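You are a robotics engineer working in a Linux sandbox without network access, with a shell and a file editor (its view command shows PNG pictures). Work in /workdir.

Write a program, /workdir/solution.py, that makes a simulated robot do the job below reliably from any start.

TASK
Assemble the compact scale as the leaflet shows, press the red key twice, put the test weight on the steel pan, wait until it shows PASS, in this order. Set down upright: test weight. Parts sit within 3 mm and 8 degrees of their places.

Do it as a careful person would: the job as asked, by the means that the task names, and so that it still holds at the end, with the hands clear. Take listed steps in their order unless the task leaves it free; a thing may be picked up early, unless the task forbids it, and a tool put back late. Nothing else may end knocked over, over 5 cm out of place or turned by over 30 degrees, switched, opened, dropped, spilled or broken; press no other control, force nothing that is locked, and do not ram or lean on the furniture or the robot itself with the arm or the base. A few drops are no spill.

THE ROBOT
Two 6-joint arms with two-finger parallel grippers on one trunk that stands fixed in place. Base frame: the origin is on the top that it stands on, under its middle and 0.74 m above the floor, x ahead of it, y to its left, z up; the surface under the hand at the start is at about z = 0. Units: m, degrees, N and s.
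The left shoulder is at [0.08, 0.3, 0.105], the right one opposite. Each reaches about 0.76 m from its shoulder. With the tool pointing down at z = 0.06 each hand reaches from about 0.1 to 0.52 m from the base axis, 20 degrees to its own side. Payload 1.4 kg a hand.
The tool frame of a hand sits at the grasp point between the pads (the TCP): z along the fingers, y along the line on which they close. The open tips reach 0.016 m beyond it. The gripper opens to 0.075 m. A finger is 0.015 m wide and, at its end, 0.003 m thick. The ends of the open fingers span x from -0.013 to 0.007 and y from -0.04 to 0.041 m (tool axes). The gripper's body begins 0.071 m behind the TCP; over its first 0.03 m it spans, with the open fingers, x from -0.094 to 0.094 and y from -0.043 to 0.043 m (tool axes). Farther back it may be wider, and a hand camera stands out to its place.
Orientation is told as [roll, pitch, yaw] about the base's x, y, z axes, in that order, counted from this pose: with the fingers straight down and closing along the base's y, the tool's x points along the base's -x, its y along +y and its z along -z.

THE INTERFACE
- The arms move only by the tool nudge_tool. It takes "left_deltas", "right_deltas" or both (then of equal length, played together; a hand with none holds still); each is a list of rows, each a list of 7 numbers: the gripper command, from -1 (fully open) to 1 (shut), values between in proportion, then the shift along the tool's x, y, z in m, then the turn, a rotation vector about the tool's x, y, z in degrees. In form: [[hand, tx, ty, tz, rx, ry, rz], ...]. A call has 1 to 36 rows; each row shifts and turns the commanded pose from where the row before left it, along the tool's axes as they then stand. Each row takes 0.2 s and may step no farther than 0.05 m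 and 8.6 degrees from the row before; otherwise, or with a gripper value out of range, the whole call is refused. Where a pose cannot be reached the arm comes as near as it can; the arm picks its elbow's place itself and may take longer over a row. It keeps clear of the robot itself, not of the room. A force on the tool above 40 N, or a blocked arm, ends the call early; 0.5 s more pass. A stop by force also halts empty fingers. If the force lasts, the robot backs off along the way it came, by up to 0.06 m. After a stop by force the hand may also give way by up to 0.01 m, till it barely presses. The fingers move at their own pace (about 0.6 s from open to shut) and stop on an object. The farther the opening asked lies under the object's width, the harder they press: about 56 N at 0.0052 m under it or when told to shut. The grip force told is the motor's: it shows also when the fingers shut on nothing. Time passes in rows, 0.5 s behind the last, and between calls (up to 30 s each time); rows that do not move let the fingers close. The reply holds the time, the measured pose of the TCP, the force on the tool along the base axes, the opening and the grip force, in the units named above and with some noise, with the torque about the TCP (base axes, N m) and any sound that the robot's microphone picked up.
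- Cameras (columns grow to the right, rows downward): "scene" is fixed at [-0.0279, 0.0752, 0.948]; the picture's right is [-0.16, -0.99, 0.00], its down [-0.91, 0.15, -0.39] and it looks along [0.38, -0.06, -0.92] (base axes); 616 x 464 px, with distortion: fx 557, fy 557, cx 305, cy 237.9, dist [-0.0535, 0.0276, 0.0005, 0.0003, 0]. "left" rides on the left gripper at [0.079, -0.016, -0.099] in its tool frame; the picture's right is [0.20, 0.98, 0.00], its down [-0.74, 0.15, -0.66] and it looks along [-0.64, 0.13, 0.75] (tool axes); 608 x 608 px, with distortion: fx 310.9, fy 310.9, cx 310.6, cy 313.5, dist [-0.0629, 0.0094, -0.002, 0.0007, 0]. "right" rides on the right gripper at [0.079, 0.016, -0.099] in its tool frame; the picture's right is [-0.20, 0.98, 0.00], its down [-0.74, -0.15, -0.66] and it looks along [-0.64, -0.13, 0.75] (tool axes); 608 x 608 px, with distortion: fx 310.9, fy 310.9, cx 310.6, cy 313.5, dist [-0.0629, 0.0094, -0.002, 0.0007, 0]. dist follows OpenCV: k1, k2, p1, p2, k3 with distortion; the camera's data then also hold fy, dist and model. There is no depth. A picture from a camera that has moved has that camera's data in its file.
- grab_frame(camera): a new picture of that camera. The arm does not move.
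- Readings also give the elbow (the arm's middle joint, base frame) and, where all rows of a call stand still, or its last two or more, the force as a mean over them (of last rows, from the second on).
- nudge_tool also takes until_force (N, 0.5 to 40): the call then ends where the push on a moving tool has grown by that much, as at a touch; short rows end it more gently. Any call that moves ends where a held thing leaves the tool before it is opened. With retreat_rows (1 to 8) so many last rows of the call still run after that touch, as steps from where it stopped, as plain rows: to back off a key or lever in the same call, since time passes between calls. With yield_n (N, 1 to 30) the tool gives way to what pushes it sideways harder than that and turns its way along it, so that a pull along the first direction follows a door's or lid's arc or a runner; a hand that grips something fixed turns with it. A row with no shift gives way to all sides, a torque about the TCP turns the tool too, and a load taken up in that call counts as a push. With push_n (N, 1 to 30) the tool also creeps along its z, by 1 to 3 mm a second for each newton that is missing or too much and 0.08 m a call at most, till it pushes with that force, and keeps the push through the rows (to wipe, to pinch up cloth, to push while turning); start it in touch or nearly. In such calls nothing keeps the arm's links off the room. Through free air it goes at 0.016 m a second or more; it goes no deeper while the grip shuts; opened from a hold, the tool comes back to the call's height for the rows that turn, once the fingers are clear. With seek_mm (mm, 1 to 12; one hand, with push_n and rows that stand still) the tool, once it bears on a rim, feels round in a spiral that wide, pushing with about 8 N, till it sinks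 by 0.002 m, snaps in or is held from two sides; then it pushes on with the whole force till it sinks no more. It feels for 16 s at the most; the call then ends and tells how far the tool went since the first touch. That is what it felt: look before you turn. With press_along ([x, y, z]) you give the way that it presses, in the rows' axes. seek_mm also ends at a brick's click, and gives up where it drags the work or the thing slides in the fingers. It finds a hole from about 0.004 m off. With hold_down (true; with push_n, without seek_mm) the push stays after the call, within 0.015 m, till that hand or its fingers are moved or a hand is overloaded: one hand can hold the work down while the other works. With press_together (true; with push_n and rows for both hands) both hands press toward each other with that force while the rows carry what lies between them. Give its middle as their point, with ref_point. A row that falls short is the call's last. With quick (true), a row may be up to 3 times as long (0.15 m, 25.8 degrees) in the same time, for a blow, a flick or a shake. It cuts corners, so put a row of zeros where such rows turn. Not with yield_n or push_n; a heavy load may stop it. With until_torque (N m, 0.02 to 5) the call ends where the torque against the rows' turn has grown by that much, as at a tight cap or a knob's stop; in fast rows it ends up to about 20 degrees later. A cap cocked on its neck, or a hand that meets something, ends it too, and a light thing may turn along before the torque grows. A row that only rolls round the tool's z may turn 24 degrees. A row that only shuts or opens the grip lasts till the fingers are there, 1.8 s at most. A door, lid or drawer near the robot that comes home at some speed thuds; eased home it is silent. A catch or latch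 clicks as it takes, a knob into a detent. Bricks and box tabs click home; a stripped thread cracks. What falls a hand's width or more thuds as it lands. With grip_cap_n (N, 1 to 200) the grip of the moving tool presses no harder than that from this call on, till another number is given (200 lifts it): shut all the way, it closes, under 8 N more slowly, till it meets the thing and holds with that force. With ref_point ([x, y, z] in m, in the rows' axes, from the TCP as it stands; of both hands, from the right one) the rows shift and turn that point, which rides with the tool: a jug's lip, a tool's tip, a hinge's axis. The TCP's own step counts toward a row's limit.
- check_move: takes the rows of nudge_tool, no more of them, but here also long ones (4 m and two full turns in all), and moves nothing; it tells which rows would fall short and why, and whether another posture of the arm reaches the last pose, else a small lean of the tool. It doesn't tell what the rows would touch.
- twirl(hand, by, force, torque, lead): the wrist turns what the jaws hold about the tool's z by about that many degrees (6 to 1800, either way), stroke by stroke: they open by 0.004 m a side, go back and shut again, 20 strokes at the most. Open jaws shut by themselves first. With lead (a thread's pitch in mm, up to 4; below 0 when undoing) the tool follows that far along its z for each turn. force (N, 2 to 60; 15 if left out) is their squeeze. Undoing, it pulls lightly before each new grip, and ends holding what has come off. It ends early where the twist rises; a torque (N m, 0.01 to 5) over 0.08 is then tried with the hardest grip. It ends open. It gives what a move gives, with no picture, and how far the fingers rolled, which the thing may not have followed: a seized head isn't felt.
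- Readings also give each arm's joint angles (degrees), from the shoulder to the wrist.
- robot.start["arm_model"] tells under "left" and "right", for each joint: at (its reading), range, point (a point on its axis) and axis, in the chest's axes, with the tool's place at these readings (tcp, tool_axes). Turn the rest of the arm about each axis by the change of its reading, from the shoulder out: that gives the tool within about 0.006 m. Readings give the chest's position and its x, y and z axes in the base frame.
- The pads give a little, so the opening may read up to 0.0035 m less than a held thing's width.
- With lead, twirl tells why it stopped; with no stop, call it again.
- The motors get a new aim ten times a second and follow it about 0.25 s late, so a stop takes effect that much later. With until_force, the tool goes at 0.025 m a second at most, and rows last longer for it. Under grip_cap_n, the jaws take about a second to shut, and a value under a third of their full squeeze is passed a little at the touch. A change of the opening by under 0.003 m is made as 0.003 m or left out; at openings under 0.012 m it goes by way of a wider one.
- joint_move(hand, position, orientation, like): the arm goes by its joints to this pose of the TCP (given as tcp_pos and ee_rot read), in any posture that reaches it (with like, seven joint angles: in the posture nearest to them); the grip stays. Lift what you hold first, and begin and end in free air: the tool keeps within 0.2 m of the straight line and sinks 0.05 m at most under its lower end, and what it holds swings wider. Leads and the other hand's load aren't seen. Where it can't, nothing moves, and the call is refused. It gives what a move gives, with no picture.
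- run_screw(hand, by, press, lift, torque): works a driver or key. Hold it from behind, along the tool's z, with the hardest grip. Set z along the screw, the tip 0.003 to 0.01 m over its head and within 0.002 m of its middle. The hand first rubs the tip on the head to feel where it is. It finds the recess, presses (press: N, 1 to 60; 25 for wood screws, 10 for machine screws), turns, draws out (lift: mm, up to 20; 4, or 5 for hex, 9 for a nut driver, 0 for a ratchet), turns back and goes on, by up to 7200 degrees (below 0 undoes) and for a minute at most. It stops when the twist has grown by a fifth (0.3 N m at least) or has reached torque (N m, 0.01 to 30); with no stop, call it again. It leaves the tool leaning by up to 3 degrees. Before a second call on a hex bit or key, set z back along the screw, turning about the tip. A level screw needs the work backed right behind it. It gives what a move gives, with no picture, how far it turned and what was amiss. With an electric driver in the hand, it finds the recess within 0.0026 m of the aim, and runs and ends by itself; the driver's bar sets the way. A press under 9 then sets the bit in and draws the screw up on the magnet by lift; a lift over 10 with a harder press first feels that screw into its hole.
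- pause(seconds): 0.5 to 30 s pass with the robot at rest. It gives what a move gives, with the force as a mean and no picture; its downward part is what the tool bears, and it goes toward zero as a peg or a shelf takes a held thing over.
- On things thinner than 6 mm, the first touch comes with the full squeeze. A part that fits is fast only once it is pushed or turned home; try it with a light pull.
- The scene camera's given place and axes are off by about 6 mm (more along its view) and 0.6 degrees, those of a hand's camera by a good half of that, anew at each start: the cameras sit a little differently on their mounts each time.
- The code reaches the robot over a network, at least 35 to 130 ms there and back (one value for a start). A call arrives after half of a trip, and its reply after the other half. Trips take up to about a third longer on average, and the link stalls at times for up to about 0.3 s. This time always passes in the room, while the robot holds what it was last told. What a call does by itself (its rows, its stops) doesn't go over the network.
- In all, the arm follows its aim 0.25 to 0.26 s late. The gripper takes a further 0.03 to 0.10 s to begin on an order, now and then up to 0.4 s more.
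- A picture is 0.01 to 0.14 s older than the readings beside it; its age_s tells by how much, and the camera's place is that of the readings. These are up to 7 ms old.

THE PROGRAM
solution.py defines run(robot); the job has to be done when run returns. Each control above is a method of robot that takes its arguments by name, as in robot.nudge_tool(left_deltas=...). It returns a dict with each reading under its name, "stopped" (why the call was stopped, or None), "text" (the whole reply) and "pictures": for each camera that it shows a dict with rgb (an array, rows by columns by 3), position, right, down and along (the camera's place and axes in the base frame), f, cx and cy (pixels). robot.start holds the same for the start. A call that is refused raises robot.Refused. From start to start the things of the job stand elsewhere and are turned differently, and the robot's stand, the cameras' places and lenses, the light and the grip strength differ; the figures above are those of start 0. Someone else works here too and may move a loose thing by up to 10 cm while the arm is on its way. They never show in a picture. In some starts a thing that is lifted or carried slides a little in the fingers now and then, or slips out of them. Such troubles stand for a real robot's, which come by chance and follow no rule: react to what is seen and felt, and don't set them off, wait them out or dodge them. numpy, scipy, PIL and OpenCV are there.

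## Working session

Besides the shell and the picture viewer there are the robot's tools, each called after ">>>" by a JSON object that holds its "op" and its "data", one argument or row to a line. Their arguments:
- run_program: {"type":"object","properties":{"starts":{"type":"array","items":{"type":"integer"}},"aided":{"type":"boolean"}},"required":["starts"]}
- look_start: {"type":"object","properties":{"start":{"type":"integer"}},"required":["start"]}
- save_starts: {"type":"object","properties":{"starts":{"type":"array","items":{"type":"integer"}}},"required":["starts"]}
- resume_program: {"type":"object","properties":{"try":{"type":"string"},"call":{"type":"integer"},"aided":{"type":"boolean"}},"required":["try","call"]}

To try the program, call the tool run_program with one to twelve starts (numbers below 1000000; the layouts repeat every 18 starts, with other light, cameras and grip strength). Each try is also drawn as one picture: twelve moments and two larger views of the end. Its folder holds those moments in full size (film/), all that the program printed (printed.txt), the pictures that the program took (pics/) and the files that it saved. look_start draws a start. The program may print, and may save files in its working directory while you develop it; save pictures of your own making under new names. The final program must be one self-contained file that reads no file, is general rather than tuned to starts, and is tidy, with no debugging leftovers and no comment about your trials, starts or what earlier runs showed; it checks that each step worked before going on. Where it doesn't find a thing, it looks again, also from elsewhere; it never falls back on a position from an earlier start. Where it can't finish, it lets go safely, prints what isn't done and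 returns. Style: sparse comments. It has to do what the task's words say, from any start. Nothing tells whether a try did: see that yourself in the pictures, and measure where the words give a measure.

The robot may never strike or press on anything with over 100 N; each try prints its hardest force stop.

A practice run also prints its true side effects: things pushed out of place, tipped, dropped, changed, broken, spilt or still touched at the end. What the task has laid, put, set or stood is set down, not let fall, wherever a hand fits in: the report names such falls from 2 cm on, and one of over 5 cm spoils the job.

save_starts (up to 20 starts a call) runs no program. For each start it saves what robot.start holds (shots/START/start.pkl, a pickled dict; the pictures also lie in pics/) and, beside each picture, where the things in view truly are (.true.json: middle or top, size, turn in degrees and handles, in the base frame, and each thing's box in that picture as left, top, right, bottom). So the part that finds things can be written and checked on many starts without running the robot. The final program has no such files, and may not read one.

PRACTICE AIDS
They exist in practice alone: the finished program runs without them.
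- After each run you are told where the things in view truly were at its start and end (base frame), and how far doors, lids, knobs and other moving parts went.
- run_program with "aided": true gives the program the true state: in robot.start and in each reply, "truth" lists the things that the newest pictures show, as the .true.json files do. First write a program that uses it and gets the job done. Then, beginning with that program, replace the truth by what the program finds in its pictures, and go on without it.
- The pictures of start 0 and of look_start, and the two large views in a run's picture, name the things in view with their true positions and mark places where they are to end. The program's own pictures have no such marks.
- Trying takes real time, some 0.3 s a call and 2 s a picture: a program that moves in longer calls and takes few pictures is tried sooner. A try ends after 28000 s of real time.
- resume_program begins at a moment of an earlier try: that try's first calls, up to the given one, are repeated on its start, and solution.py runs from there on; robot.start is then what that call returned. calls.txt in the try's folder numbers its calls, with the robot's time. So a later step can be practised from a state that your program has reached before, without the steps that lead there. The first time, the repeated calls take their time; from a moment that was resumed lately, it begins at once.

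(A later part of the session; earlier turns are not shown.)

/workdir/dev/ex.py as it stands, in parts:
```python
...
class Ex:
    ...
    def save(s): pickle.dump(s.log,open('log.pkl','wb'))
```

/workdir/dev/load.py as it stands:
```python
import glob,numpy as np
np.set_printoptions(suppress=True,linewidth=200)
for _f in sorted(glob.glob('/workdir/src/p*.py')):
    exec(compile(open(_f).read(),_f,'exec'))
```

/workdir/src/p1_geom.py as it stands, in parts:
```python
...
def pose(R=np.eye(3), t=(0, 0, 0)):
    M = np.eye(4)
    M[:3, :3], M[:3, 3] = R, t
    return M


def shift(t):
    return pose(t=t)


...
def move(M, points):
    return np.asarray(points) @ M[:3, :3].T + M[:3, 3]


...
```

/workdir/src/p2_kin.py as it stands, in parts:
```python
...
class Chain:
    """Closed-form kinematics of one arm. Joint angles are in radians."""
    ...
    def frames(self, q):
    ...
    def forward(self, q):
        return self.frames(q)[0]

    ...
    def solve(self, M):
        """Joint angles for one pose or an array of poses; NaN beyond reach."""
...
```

View /workdir/v/p_cover.png

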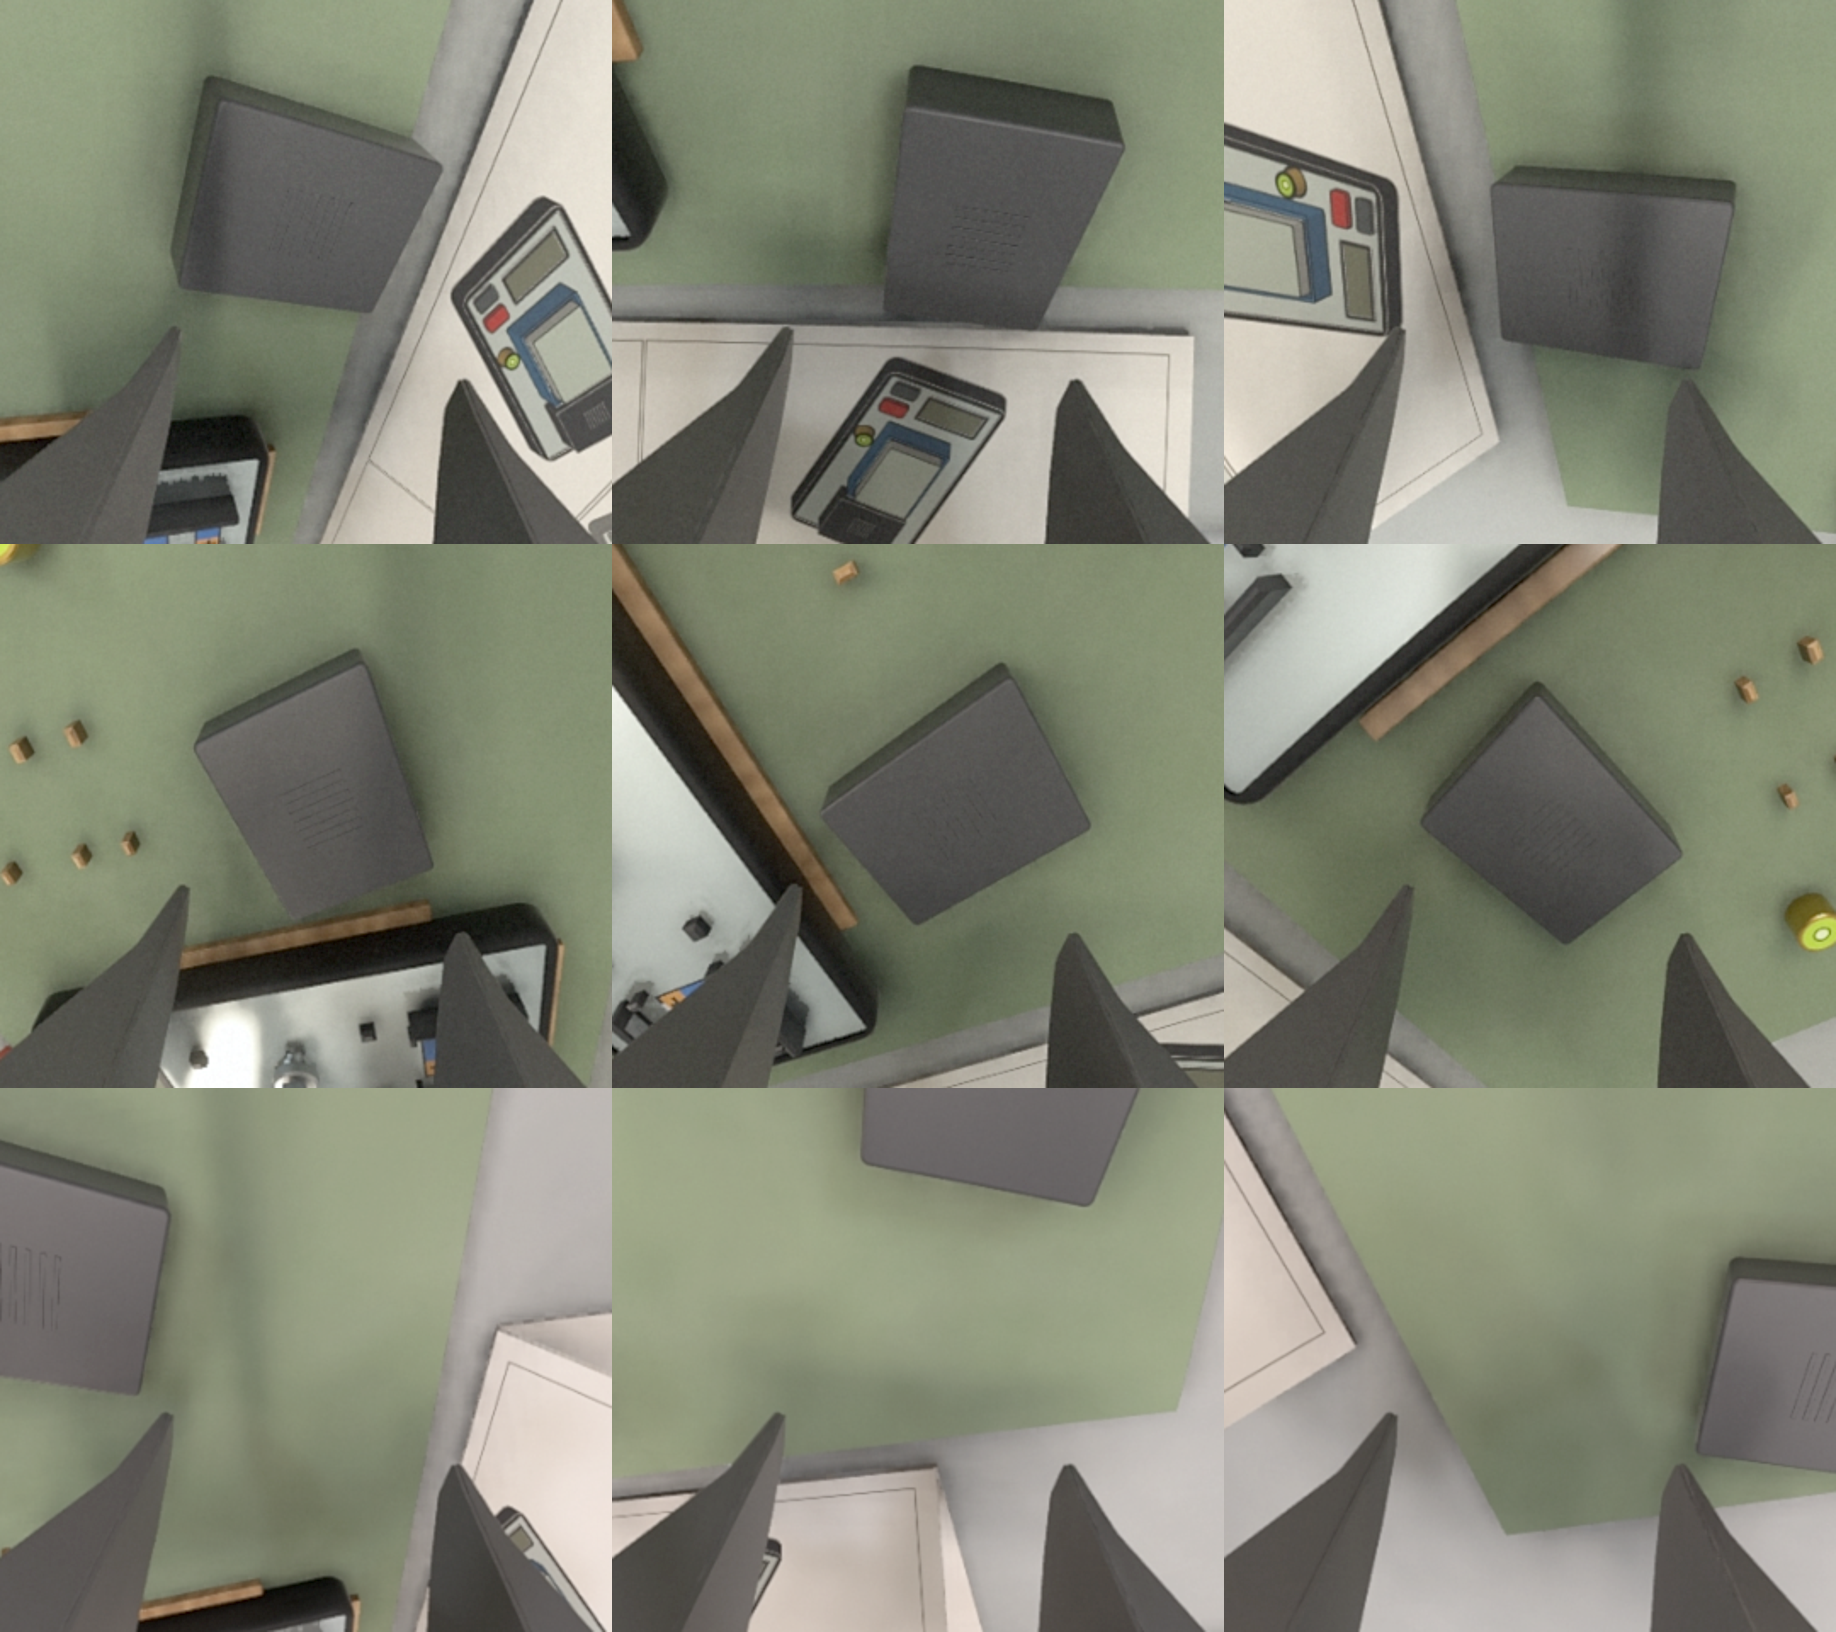

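View /workdir/v/p_support.png

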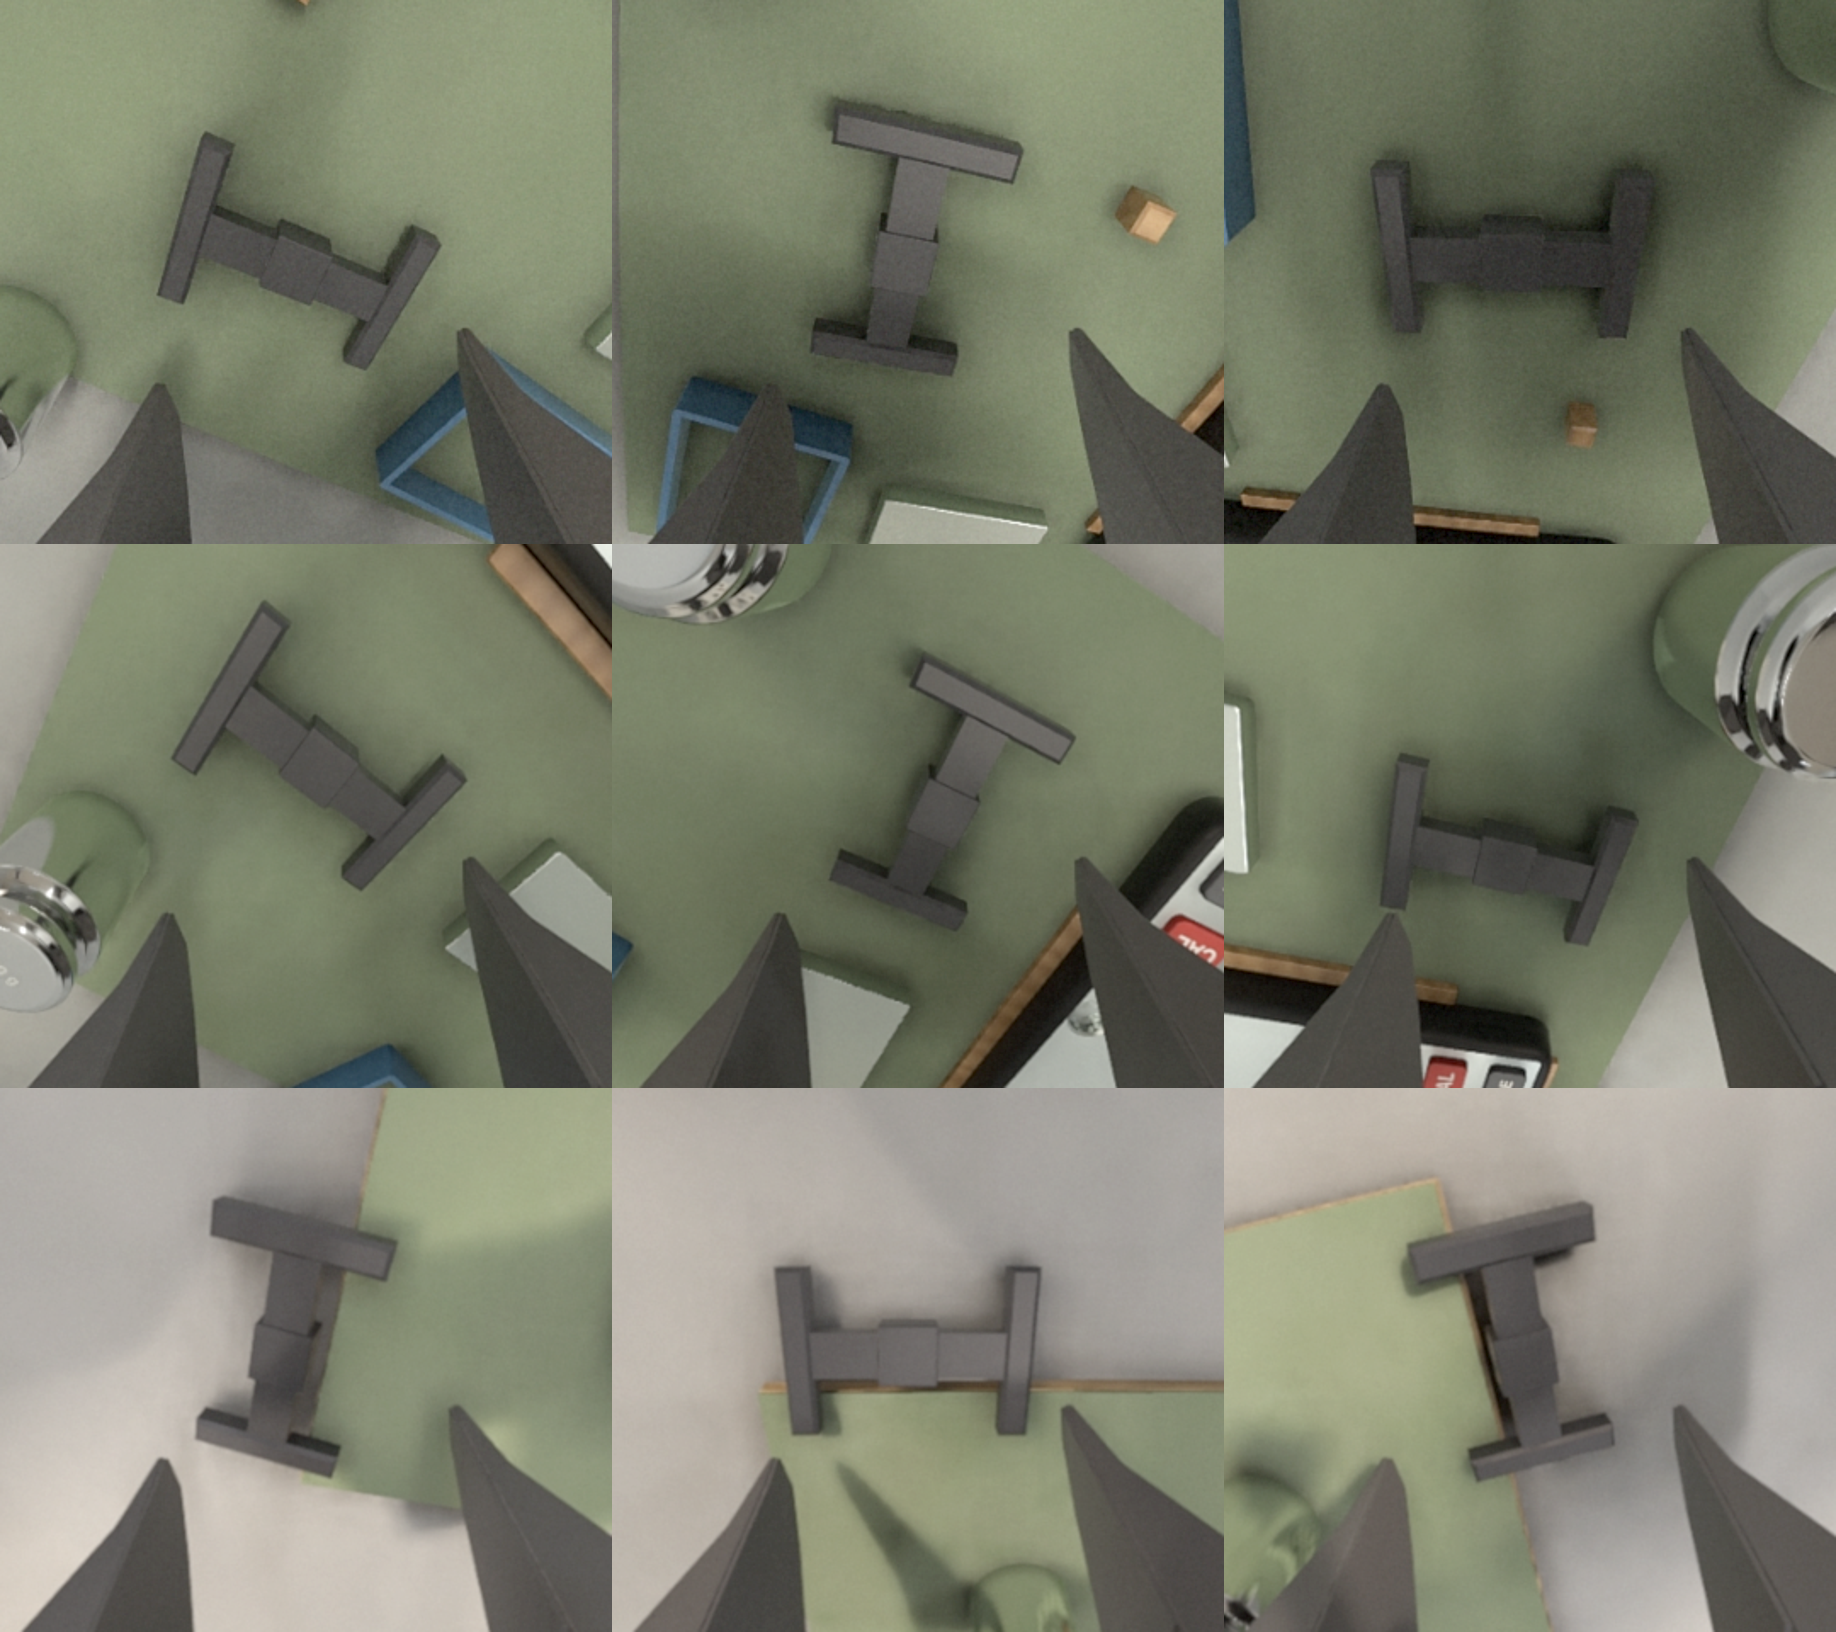

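```bash
cd /workdir/v; python -c "
from PIL import Image
a=Image.open('p_level.png').resize((918,816),Image.LANCZOS); b=Image.open('p_weight.png').resize((918,816),Image.LANCZOS)
W=Image.new('RGB',(1836,816)); W.paste(a,(0,0)); W.paste(b,(918,0)); W.save('a.png')"; cat ../shots/0/pics/000_scene.true.json | head -c 3500
```

```text
{"time_s": 0.0, "things": [{"name": "dust seal", "centre": [0.294, 0.112, 0.014], "size": [0.03, 0.03, 0.009], "yaw": -132.0, "tilt": 0, "foot_top_z": [0.009, 0.018], "box": [239, 268, 257, 286]}, {"name": "steel pan", "centre": [0.475, -0.143, 0.014], "size": [0.049, 0.072, 0.01], "yaw": 24.0, "tilt": 0, "foot_top_z": [0.009, 0.019], "box": [346, 149, 392, 187]}, {"name": "pan guard", "centre": [0.366, -0.26, 0.018], "size": [0.06, 0.083, 0.018], "yaw": 0.0, "tilt": 13, "foot_top_z": [0.0, 0.036], "box": [418, 191, 470, 226]}, {"name": "penlight battery", "centre": [0.276, 0.171, 0.016], "size": [0.05, 0.014, 0.014], "yaw": 159.0, "tilt": 0, "foot_top_z": [0.009, 0.023], "box": [208, 277, 223, 306]}, {"name": "penlight battery", "centre": [0.367, 0.162, 0.016], "size": [0.05, 0.014, 0.014], "yaw": -155.0, "tilt": 0, "foot_top_z": [0.009, 0.023], "box": [205, 230, 226, 256]}, {"name": "battery cover", "centre": [0.48, 0.168, 0.018], "size": [0.063, 0.049, 0.018], "yaw": 166.0, "tilt": 0, "foot_top_z": [0.009, 0.027], "box": [190, 170, 222, 206]}, {"name": "bubble level", "centre": [0.241, 0.227, 0.017], "size": [0.016, 0.016, 0.015], "yaw": 112.0, "tilt": 0, "foot_top_z": [0.009, 0.024], "box": [180, 310, 191, 322]}, {"name": "pan support", "centre": [0.303, -0.123, 0.019], "size": [0.044, 0.067, 0.014], "yaw": -90.0, "tilt": 0, "foot_top_z": [0.012, 0.026], "box": [362, 231, 395, 271]}, {"name": "red key", "centre": [0.305, -0.032, 0.031], "handles":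 [[0.305, -0.032, 0.034]], "moves": "slides", "axis": [0.0, 0.0, -1.0], "now": -0.0, "shut_open": [0.0, 0.002], "box": [321, 251, 335, 261]}, {"name": "test weight", "centre": [0.184, -0.187, 0.019], "size": [0.038, 0.038, 0.066], "yaw": -88.0, "tilt": 90, "foot_top_z": [-0.005, 0.043], "box": [414, 288, 445, 331]}, {"name": "steel pan", "top": [0.475, -0.143, 0.019], "size": [0.049, 0.072], "yaw": 24.0}, {"name": "compact scale", "centre": [0.368, 0.002, 0.03], "size": [0.114, 0.206, 0.041], "yaw": -90.0, "tilt": 0, "foot_top_z": [0.009, 0.05], "box": [265, 173, 345, 288]}, {"name": "grey key", "centre": [0.282, -0.032, 0.031], "handles": [[0.282, -0.032, 0.034]], "moves": "slides", "axis": [0.0, 0.0, -1.0], "now": -0.0, "shut_open": [0.0, 0.002], "box": [324, 262, 338, 273]}, {"name": "scale job board", "centre": [0.368, 0.002, 0.012], "size": [0.52, 0.27, 0.023], "yaw": -90.0, "tilt": 0, "foot_top_z": [0.0, 0.023], "box": [156, 149, 460, 326]}, {"name": "leaflet", "centre": [0.628, 0.002, 0.133], "size": [0.42, 0.193, 0.265], "yaw": -90.0, "tilt": 0, "foot_top_z": [0.0, 0.265], "box": [141, -3, 399, 171]}]}
```

View /workdir/v/a.png

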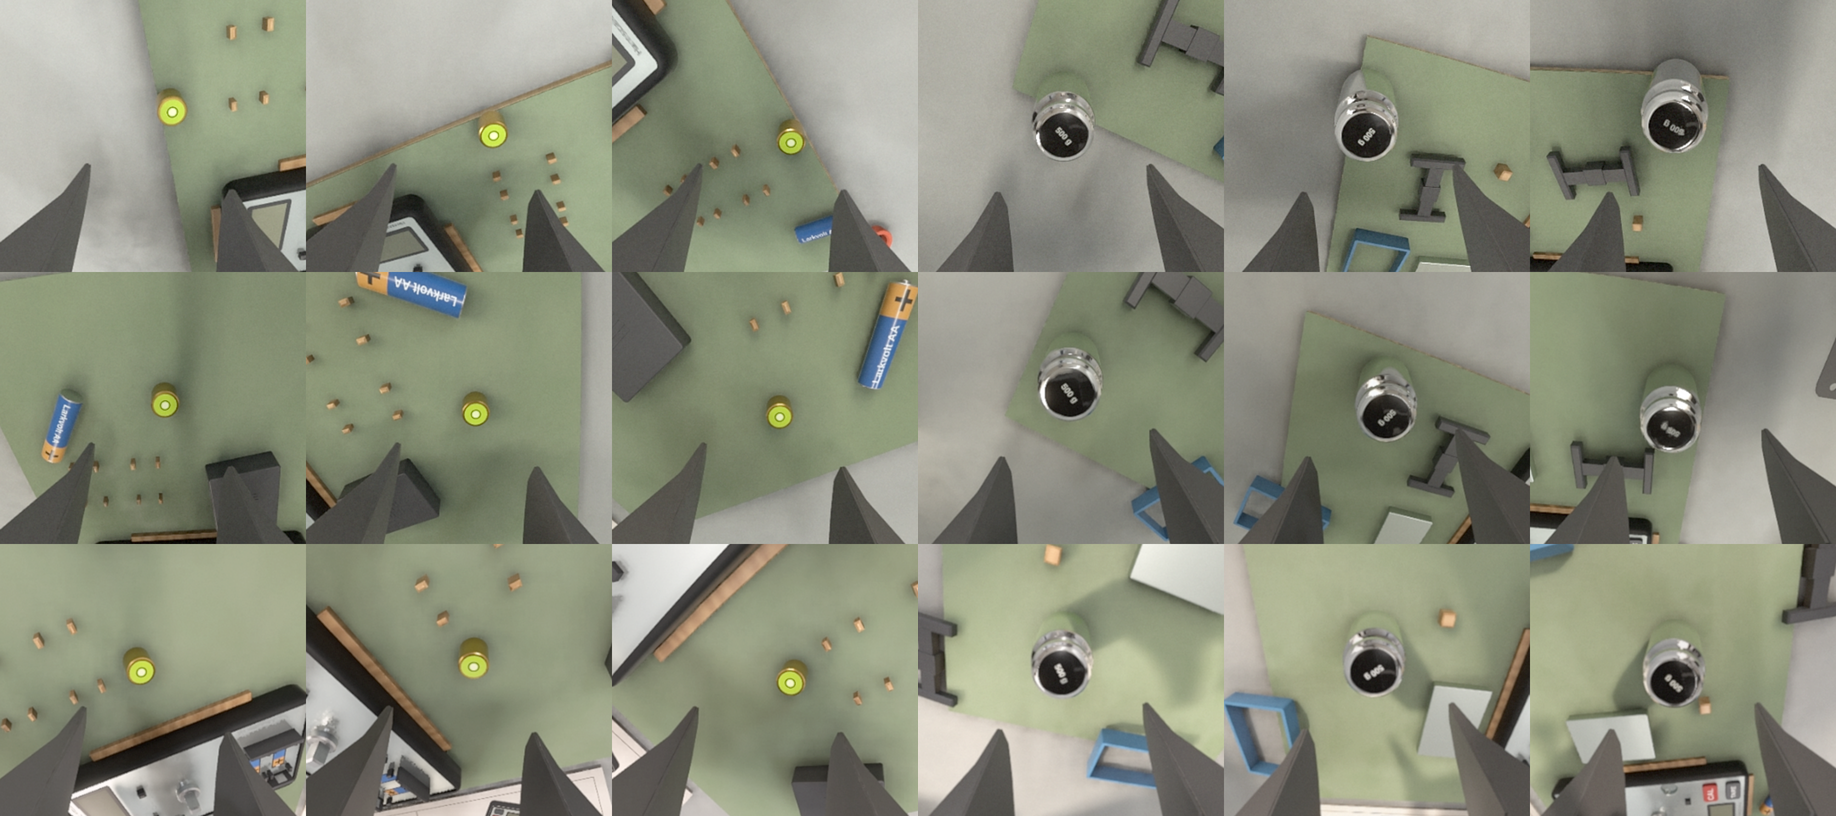

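```bash
cd /workdir/dev; cat > an5.py <<'E'
from load import *
import pickle
from scipy.optimize import least_squares
D=pickle.load(open('cal.pkl','rb'))
def tool(r,h): return pose(Rotation.from_euler('xyz',r[h+'_ee_rot'],degrees=True).as_matrix()@DOWN,r[h+'_tcp_pos'])
def grav(K,q):
    M,P,A=K.frames(q); c=[(P[1]+P[2])/2,(P[2]+P[3])/2,P[4],move(M,[-.02,0,-.11])]; m=[1.0,1.0,.6,.9]; first=[2,3,4,6]
    t=np.zeros(6)
    for ci,mi,f in zip(c,m,first): t[:f]+=(np.cross(ci-P,[0,0,-9.81*mi])*A).sum(1)[:f]
    return t
for s in (10,8,15):
  for h in SIDES:
    st=D[s]['start']; K=Chain(st['arm_model'][h],np.array(st['chest position'])); S=D[s]['S']
    L=[l for l in D[s]['cal'] if l['h']==h and l['good']>.8]
    C=inv(tool(L[0]['r'],h))@L[0]['cam']; Q=[K.solve(l['cam']@inv(C)) for l in L]; G=np.array([grav(K,q) for q in Q])
    for name,use in (('off',np.r_[np.ones(6),np.ones(6),np.zeros(6),np.zeros(6),np.zeros(6)]),('off+base',np.r_[np.ones(6),np.ones(6),[0,0,0,1,1,1],np.zeros(6),np.zeros(6)]),('+grav',np.r_[np.ones(6),np.ones(6),[0,0,0,1,1,1],np.ones(6),np.zeros(6)]),('+gain',np.r_[np.ones(6),np.ones(6),np.ones(6),np.ones(6),np.ones(6)])):
        sig=np.r_[[3*DEG]*6,[.5*DEG]*3,[3*MM]*3,[.3*DEG]*3,[2*MM]*3,[.2*DEG]*3,[1*DEG]*3,[.01]*6]*use+1e-9
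        def errs(x):
            p=x*sig; out=[]
            for l,q,g in zip(L,Q,G):
                T=exp(p[12:18])@K.forward(q+p[:6]+p[18:24]*g+p[24:30]*(q-K.home))@C@exp(p[6:12]); out.append(log(inv(C@inv(np.eye(4))@inv(C))@inv(T@inv(C))@S@inv(l['M'])@inv(C)))
            return np.array(out)
        r=least_squares(lambda x:np.r_[(errs(x)/[.1*DEG,.1*DEG,.1*DEG,.3*MM,.3*MM,.3*MM]).ravel(),x],np.zeros(30)); e=errs(r.x); p=r.x*sig
        print(s,h,len(L),name,'rot',(e[:,:3].std(0)/DEG).round(2),'mm',(e[:,3:].std(0)/MM).round(2), end=' ')
        if name=='+grav': print('\n    off',(p[:6]/DEG).round(2),'cam',(p[6:9]/DEG).round(2),(p[9:12]/MM).round(1),'base',(p[15:18]/MM).round(1),'grav',(p[18:24]/DEG).round(2),end='')
        if name=='+gain': print(p[24:].round(3),end='')
        print()
E
python an5.py
```

```text
10 left 16 off rot [0.35 0.32 0.23] mm [1.86 2.74 2.16] 
10 left 16 off+base rot [0.08 0.11 0.18] mm [0.8  0.32 0.69] 
10 left 16 +grav rot [0.07 0.12 0.18] mm [0.81 0.3  0.68] 
    off [ 0.33 -0.15 -0.94 -3.19  0.53  1.81] cam [0.   0.06 0.25] [-3.3  2.4 -4.8] base [-16.6  -0.2  -3.6] grav [ 0.    0.02  0.07  0.23  0.63 -0.57]
10 left 16 +gain rot [0.07 0.07 0.12] mm [0.73 0.35 0.16] [-0.007 -0.    -0.005 -0.004 -0.005 -0.001]
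10 right 22 off rot [0.13 0.2  0.2 ] mm [0.81 0.56 1.51] 
10 right 22 off+base rot [0.1  0.15 0.17] mm [0.82 0.42 0.95] 
10 right 22 +grav rot [0.09 0.14 0.12] mm [0.75 0.34 0.77] 
    off [-0.57 -1.39  3.78 -1.19 -0.57 -1.  ] cam [-0.23  0.02  0.  ] [-0.2 -1.3  3.8] base [-4.2  2.   0.4] grav [-0.    0.11 -0.51  0.61  0.17  1.92]
10 right 22 +gain rot [0.05 0.06 0.08] mm [0.62 0.28 0.18] [-0.014 -0.006  0.001 -0.003 -0.001  0.001]
8 left 22 off rot [0.15 0.19 0.18] mm [0.71 0.31 1.05] 
8 left 22 off+base rot [0.11 0.16 0.16] mm [0.73 0.37 0.92] 
8 left 22 +grav rot [0.11 0.15 0.16] mm [0.73 0.37 0.88] 
    off [-0.51 -0.28  0.32 -0.58 -0.73 -3.39] cam [0.31 0.03 0.55] [ -4.5   0.1 -12.5] base [-3.1 -3.6 -1.3] grav [-0.    0.03 -0.01  0.25  0.96 -0.54]
8 left 22 +gain rot [0.08 0.07 0.11] mm [0.64 0.21 0.18] [-0.009 -0.007 -0.002 -0.002 -0.011  0.   ]
8 right 17 off rot [0.18 0.25 0.17] mm [0.82 1.01 0.71] 
8 right 17 off+base rot [0.12 0.13 0.17] mm [0.71 0.72 0.67] 
8 right 17 +grav rot [0.11 0.13 0.17] mm [0.73 0.65 0.6 ] 
    off [-0.75 -1.41  1.34  2.51 -0.26  3.54] cam [ 0.29 -0.14  0.16] [-1.4  5.7  1.9] base [10.5  1.2 -2.5] grav [ 0.    0.11 -0.03 -0.01  0.6   0.25]
8 right 17 +gain rot [0.07 0.08 0.13] mm [0.56 0.47 0.18] [-0.019 -0.002 -0.     0.007 -0.006  0.   ]
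15 left 22 off rot [0.11 0.13 0.15] mm [0.72 0.4  0.79] 
15 left 22 off+base rot [0.11 0.12 0.14] mm [0.73 0.44 0.75] 
15 left 22 +grav rot [0.11 0.11 0.14] mm [0.69 0.39 0.62] 
    off [-0.09 -1.18  0.94 -0.01  0.37 -1.31] cam [ 0.23 -0.    0.18] [-1.6  3.4 -4.1] base [-0.  -3.5 -3. ] grav [-0.    0.08 -0.07  0.18  0.77 -0.15]
15 left 22 +gain rot [0.05 0.05 0.09] mm [0.65 0.28 0.21] [-0.01   0.003 -0.002 -0.003 -0.01  -0.001]
15 right 22 off rot [0.18 0.12 0.14] mm [0.76 0.54 0.4 ] 
15 right 22 off+base rot [0.18 0.12 0.14] mm [0.68 0.47 0.41] 
15 right 22 +grav rot [0.15 0.1  0.12] mm [0.6  0.44 0.36] 
    off [-0.14 -0.86 -0.33  0.98  0.13  0.98] cam [ 0.38 -0.02  0.03] [ 0.2  5.4 -1.2] base [ 2.9  1.7 -1.1] grav [0.   0.06 0.08 0.41 0.96 0.66]
15 right 22 +gain rot [0.11 0.09 0.12] mm [0.58 0.45 0.18] [-0.011  0.006 -0.002 -0.004 -0.007  0.001]
```

```bash
cd /workdir/dev; cat > an5.py <<'E'
from load import *
import pickle
from scipy.optimize import least_squares
D=pickle.load(open('cal.pkl','rb'))
def tool(r,h): return pose(Rotation.from_euler('xyz',r[h+'_ee_rot'],degrees=True).as_matrix()@DOWN,r[h+'_tcp_pos'])
def grav(K,q):
    M,P,A=K.frames(q); c=[(P[1]+P[2])/2,(P[2]+P[3])/2,P[4],move(M,[-.02,0,-.11])]; m=[1.0,1.0,.6,.9]; first=[2,3,4,6]
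    t=np.zeros(6)
    for ci,mi,f in zip(c,m,first): t[:f]+=(np.cross(ci-P,[0,0,-9.81*mi])*A).sum(1)[:f]
    return t
o=np.ones(6);z=np.zeros(6)
for s in (10,8,15):
  for h in SIDES:
    st=D[s]['start']; K=Chain(st['arm_model'][h],np.array(st['chest position'])); S=D[s]['S']
    L=[l for l in D[s]['cal'] if l['h']==h]
    C=inv(tool(L[0]['r'],h))@L[0]['cam']; Q=np.array([K.solve(l['cam']@inv(C)) for l in L]); G=np.array([grav(K,q) for q in Q])
    B=np.clip(np.diff(np.vstack([Q[:1],Q]),axis=0)/(.5*DEG),-1,1); ok=np.array([l['good']>.8 for l in L]); ok[0]=False; L=[l for l,k in zip(L,ok) if k]; Q,G,B=Q[ok],G[ok],B[ok]
    base=shift(K.points[0])
    for name,use in (('base6',np.r_[o,o,o,z,z,z]),('+back',np.r_[o,o,o,z,z,o]),('+grav',np.r_[o,o,o,o,z,o]),('+gain',np.r_[o,o,o,z,o,o])):
        sig=np.r_[[2*DEG]*6,[.5*DEG]*3,[4*MM]*3,[1*DEG]*3,[3*MM]*3,[.2*DEG]*3,[1*DEG]*3,[.01]*6,[.2*DEG]*6]*use+1e-9
        def errs(x):
            p=x*sig; out=[]
            for l,q,g,b in zip(L,Q,G,B):
                T=base@exp(p[12:18])@inv(base)@K.forward(q+p[:6]+p[18:24]*g+p[24:30]*(q-K.home)+p[30:]*b)@C@exp(p[6:12]); out.append(log(inv(T@inv(C))@S@inv(l['M'])@inv(C)))
            return np.array(out)
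        r=least_squares(lambda x:np.r_[(errs(x)/[.07*DEG,.07*DEG,.07*DEG,.25*MM,.25*MM,.25*MM]).ravel(),x],np.zeros(36)); e=errs(r.x); p=r.x*sig
        print(s,h,len(L),name,'rot',(e[:,:3].std(0)/DEG).round(2),'mm',(e[:,3:].std(0)/MM).round(2), end=' ')
        if name=='+back': print('\n    off',(p[:6]/DEG).round(2),'cam',(p[6:9]/DEG).round(2),(p[9:12]/MM).round(1),'base',(p[12:15]/DEG).round(2),(p[15:18]/MM).round(1),'back',(p[30:]/DEG).round(2),end='')
        if name=='+grav': print((p[18:24]/DEG).round(2),end='')
        if name=='+gain': print(p[24:30].round(3),end='')
        print()
E
python an5.py
```

```text
10 left 15 base6 rot [0.08 0.08 0.15] mm [0.65 0.44 0.24] 
10 left 15 +back rot [0.06 0.05 0.06] mm [0.33 0.3  0.2 ] 
    off [ 0.    0.74 -0.36 -3.73 -0.07  1.52] cam [-0.23  0.16  0.18] [-3.7  2.1 -4.5] base [ 0.31 -0.55 -0.  ] [-18.2   1.1   0.4] back [-0.12  0.02  0.02  0.01 -0.05 -0.05]
10 left 15 +grav rot [0.04 0.04 0.05] mm [0.31 0.27 0.16] [0.   0.05 0.12 0.25 0.88 0.65]
10 left 15 +gain rot [0.05 0.04 0.06] mm [0.34 0.28 0.16] [ 0.002  0.002 -0.004 -0.008 -0.002 -0.001]
10 right 21 base6 rot [0.07 0.08 0.11] mm [0.68 0.38 0.28] 
10 right 21 +back rot [0.06 0.06 0.05] mm [0.45 0.2  0.21] 
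    off [-0.23  0.76 -0.2  -0.62 -1.56 -0.46] cam [-0.29  0.07  0.09] [-1.2 -0.1  3.3] base [-0.77 -0.91 -0.06] [-1.8 -4.1  1. ] back [-0.11 -0.    0.02 -0.   -0.04 -0.02]
10 right 21 +grav rot [0.05 0.05 0.05] mm [0.44 0.18 0.18] [-0.    0.03  0.09  0.23  0.74  0.09]
10 right 21 +gain rot [0.05 0.05 0.05] mm [0.43 0.2  0.19] [-0.003  0.002 -0.001 -0.007 -0.007  0.   ]
8 left 21 base6 rot [0.12 0.09 0.12] mm [0.68 0.28 0.26] 
8 left 21 +back rot [0.1  0.07 0.05] mm [0.2  0.15 0.21] 
    off [-0.39  0.67 -0.08 -0.53 -1.59 -3.21] cam [0.08 0.06 0.53] [ -4.2   0.4 -12.5] base [ 0.46 -0.84  0.1 ] [-1.6  0.  -0.6] back [-0.12  0.01  0.03  0.   -0.05 -0.02]
8 left 21 +grav rot [0.07 0.05 0.04] mm [0.19 0.16 0.16] [-0.    0.03  0.08  0.26  1.02 -0.35]
8 left 21 +gain rot [0.07 0.06 0.03] mm [0.18 0.14 0.18] [-0.002  0.001 -0.004 -0.006 -0.01   0.001]
8 right 16 base6 rot [0.09 0.08 0.14] mm [0.6  0.52 0.27] 
8 right 16 +back rot [0.08 0.07 0.04] mm [0.24 0.2  0.16] 
    off [-0.3   0.14  0.58  2.41 -1.16  3.92] cam [ 0.17 -0.18  0.28] [-2.   6.2  2.1] base [-0.78 -0.65 -0.07] [12.7 -5.1 -0.2] back [-0.16 -0.02  0.01  0.02 -0.06 -0.01]
8 right 16 +grav rot [0.04 0.06 0.04] mm [0.23 0.2  0.13] [-0.    0.04  0.08  0.22  0.91  0.06]
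8 right 16 +gain rot [0.06 0.06 0.04] mm [0.25 0.2  0.15] [-0.002  0.003 -0.    -0.004 -0.006  0.   ]
15 left 21 base6 rot [0.09 0.1  0.12] mm [0.72 0.36 0.3 ] 
15 left 21 +back rot [0.1  0.09 0.06] mm [0.23 0.19 0.26] 
    off [ 0.09  0.14 -0.1  -0.01 -0.21 -0.99] cam [ 0.12 -0.01  0.13] [-1.3  3.4 -3.2] base [ 0.68 -0.32 -0.02] [0.6 1.6 0.1] back [-0.12  0.01  0.01 -0.02  0.    0.  ]
15 left 21 +grav rot [0.05 0.06 0.03] mm [0.21 0.14 0.19] [-0.    0.06 -0.04  0.39  1.06 -0.4 ]
15 left 21 +gain rot [0.06 0.05 0.03] mm [0.21 0.16 0.2 ] [-0.002  0.002 -0.005 -0.008 -0.01   0.   ]
15 right 21 base6 rot [0.13 0.12 0.12] mm [0.67 0.48 0.29] 
15 right 21 +back rot [0.13 0.1  0.07] mm [0.37 0.28 0.2 ] 
    off [-0.03 -0.37 -0.63  1.47 -0.13  1.08] cam [ 0.22 -0.02  0.08] [-0.   6.7 -2.2] base [-0.59  0.18 -0.01] [ 2.5 -0.7 -3.1] back [-0.13  0.01  0.01 -0.02 -0.05 -0.01]
15 right 21 +grav rot [0.12 0.09 0.05] mm [0.35 0.22 0.19] [-0.    0.04  0.06  0.31  1.16 -0.17]
15 right 21 +gain rot [0.1  0.08 0.05] mm [0.37 0.25 0.16] [-0.001  0.004 -0.003 -0.009 -0.013  0.   ]
```

```bash
cd /workdir/dev; python -c "
import pickle,numpy as np
from PIL import Image
D=pickle.load(open('../runs/007_start10/log.pkl','rb'))
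L=[l for l in D['fingers'] if l['h']=='right']; print(len(L))
for l in L: print(l['other'].round(3), l['pic']['position'])
a=np.hstack([l['pic']['rgb'] for l in L]); a=(255*(a/255)**0.6).astype(np.uint8)
Image.fromarray(a).resize((int(a.shape[1]*1.4),int(a.shape[0]*1.4)),Image.BICUBIC).save('../v/a.png')
"
```

```text
2
[[-1.    -0.003 -0.002  0.301]
 [-0.003  1.     0.002  0.022]
 [ 0.002  0.002 -1.     0.109]
 [ 0.     0.     0.     1.   ]] [ 0.2815 -0.1862  0.1476]
[[-0.752 -0.657 -0.049  0.284]
 [-0.659  0.751  0.048  0.029]
 [ 0.005  0.068 -0.998  0.106]
 [ 0.     0.     0.     1.   ]] [ 0.2852 -0.1883  0.1479]
```

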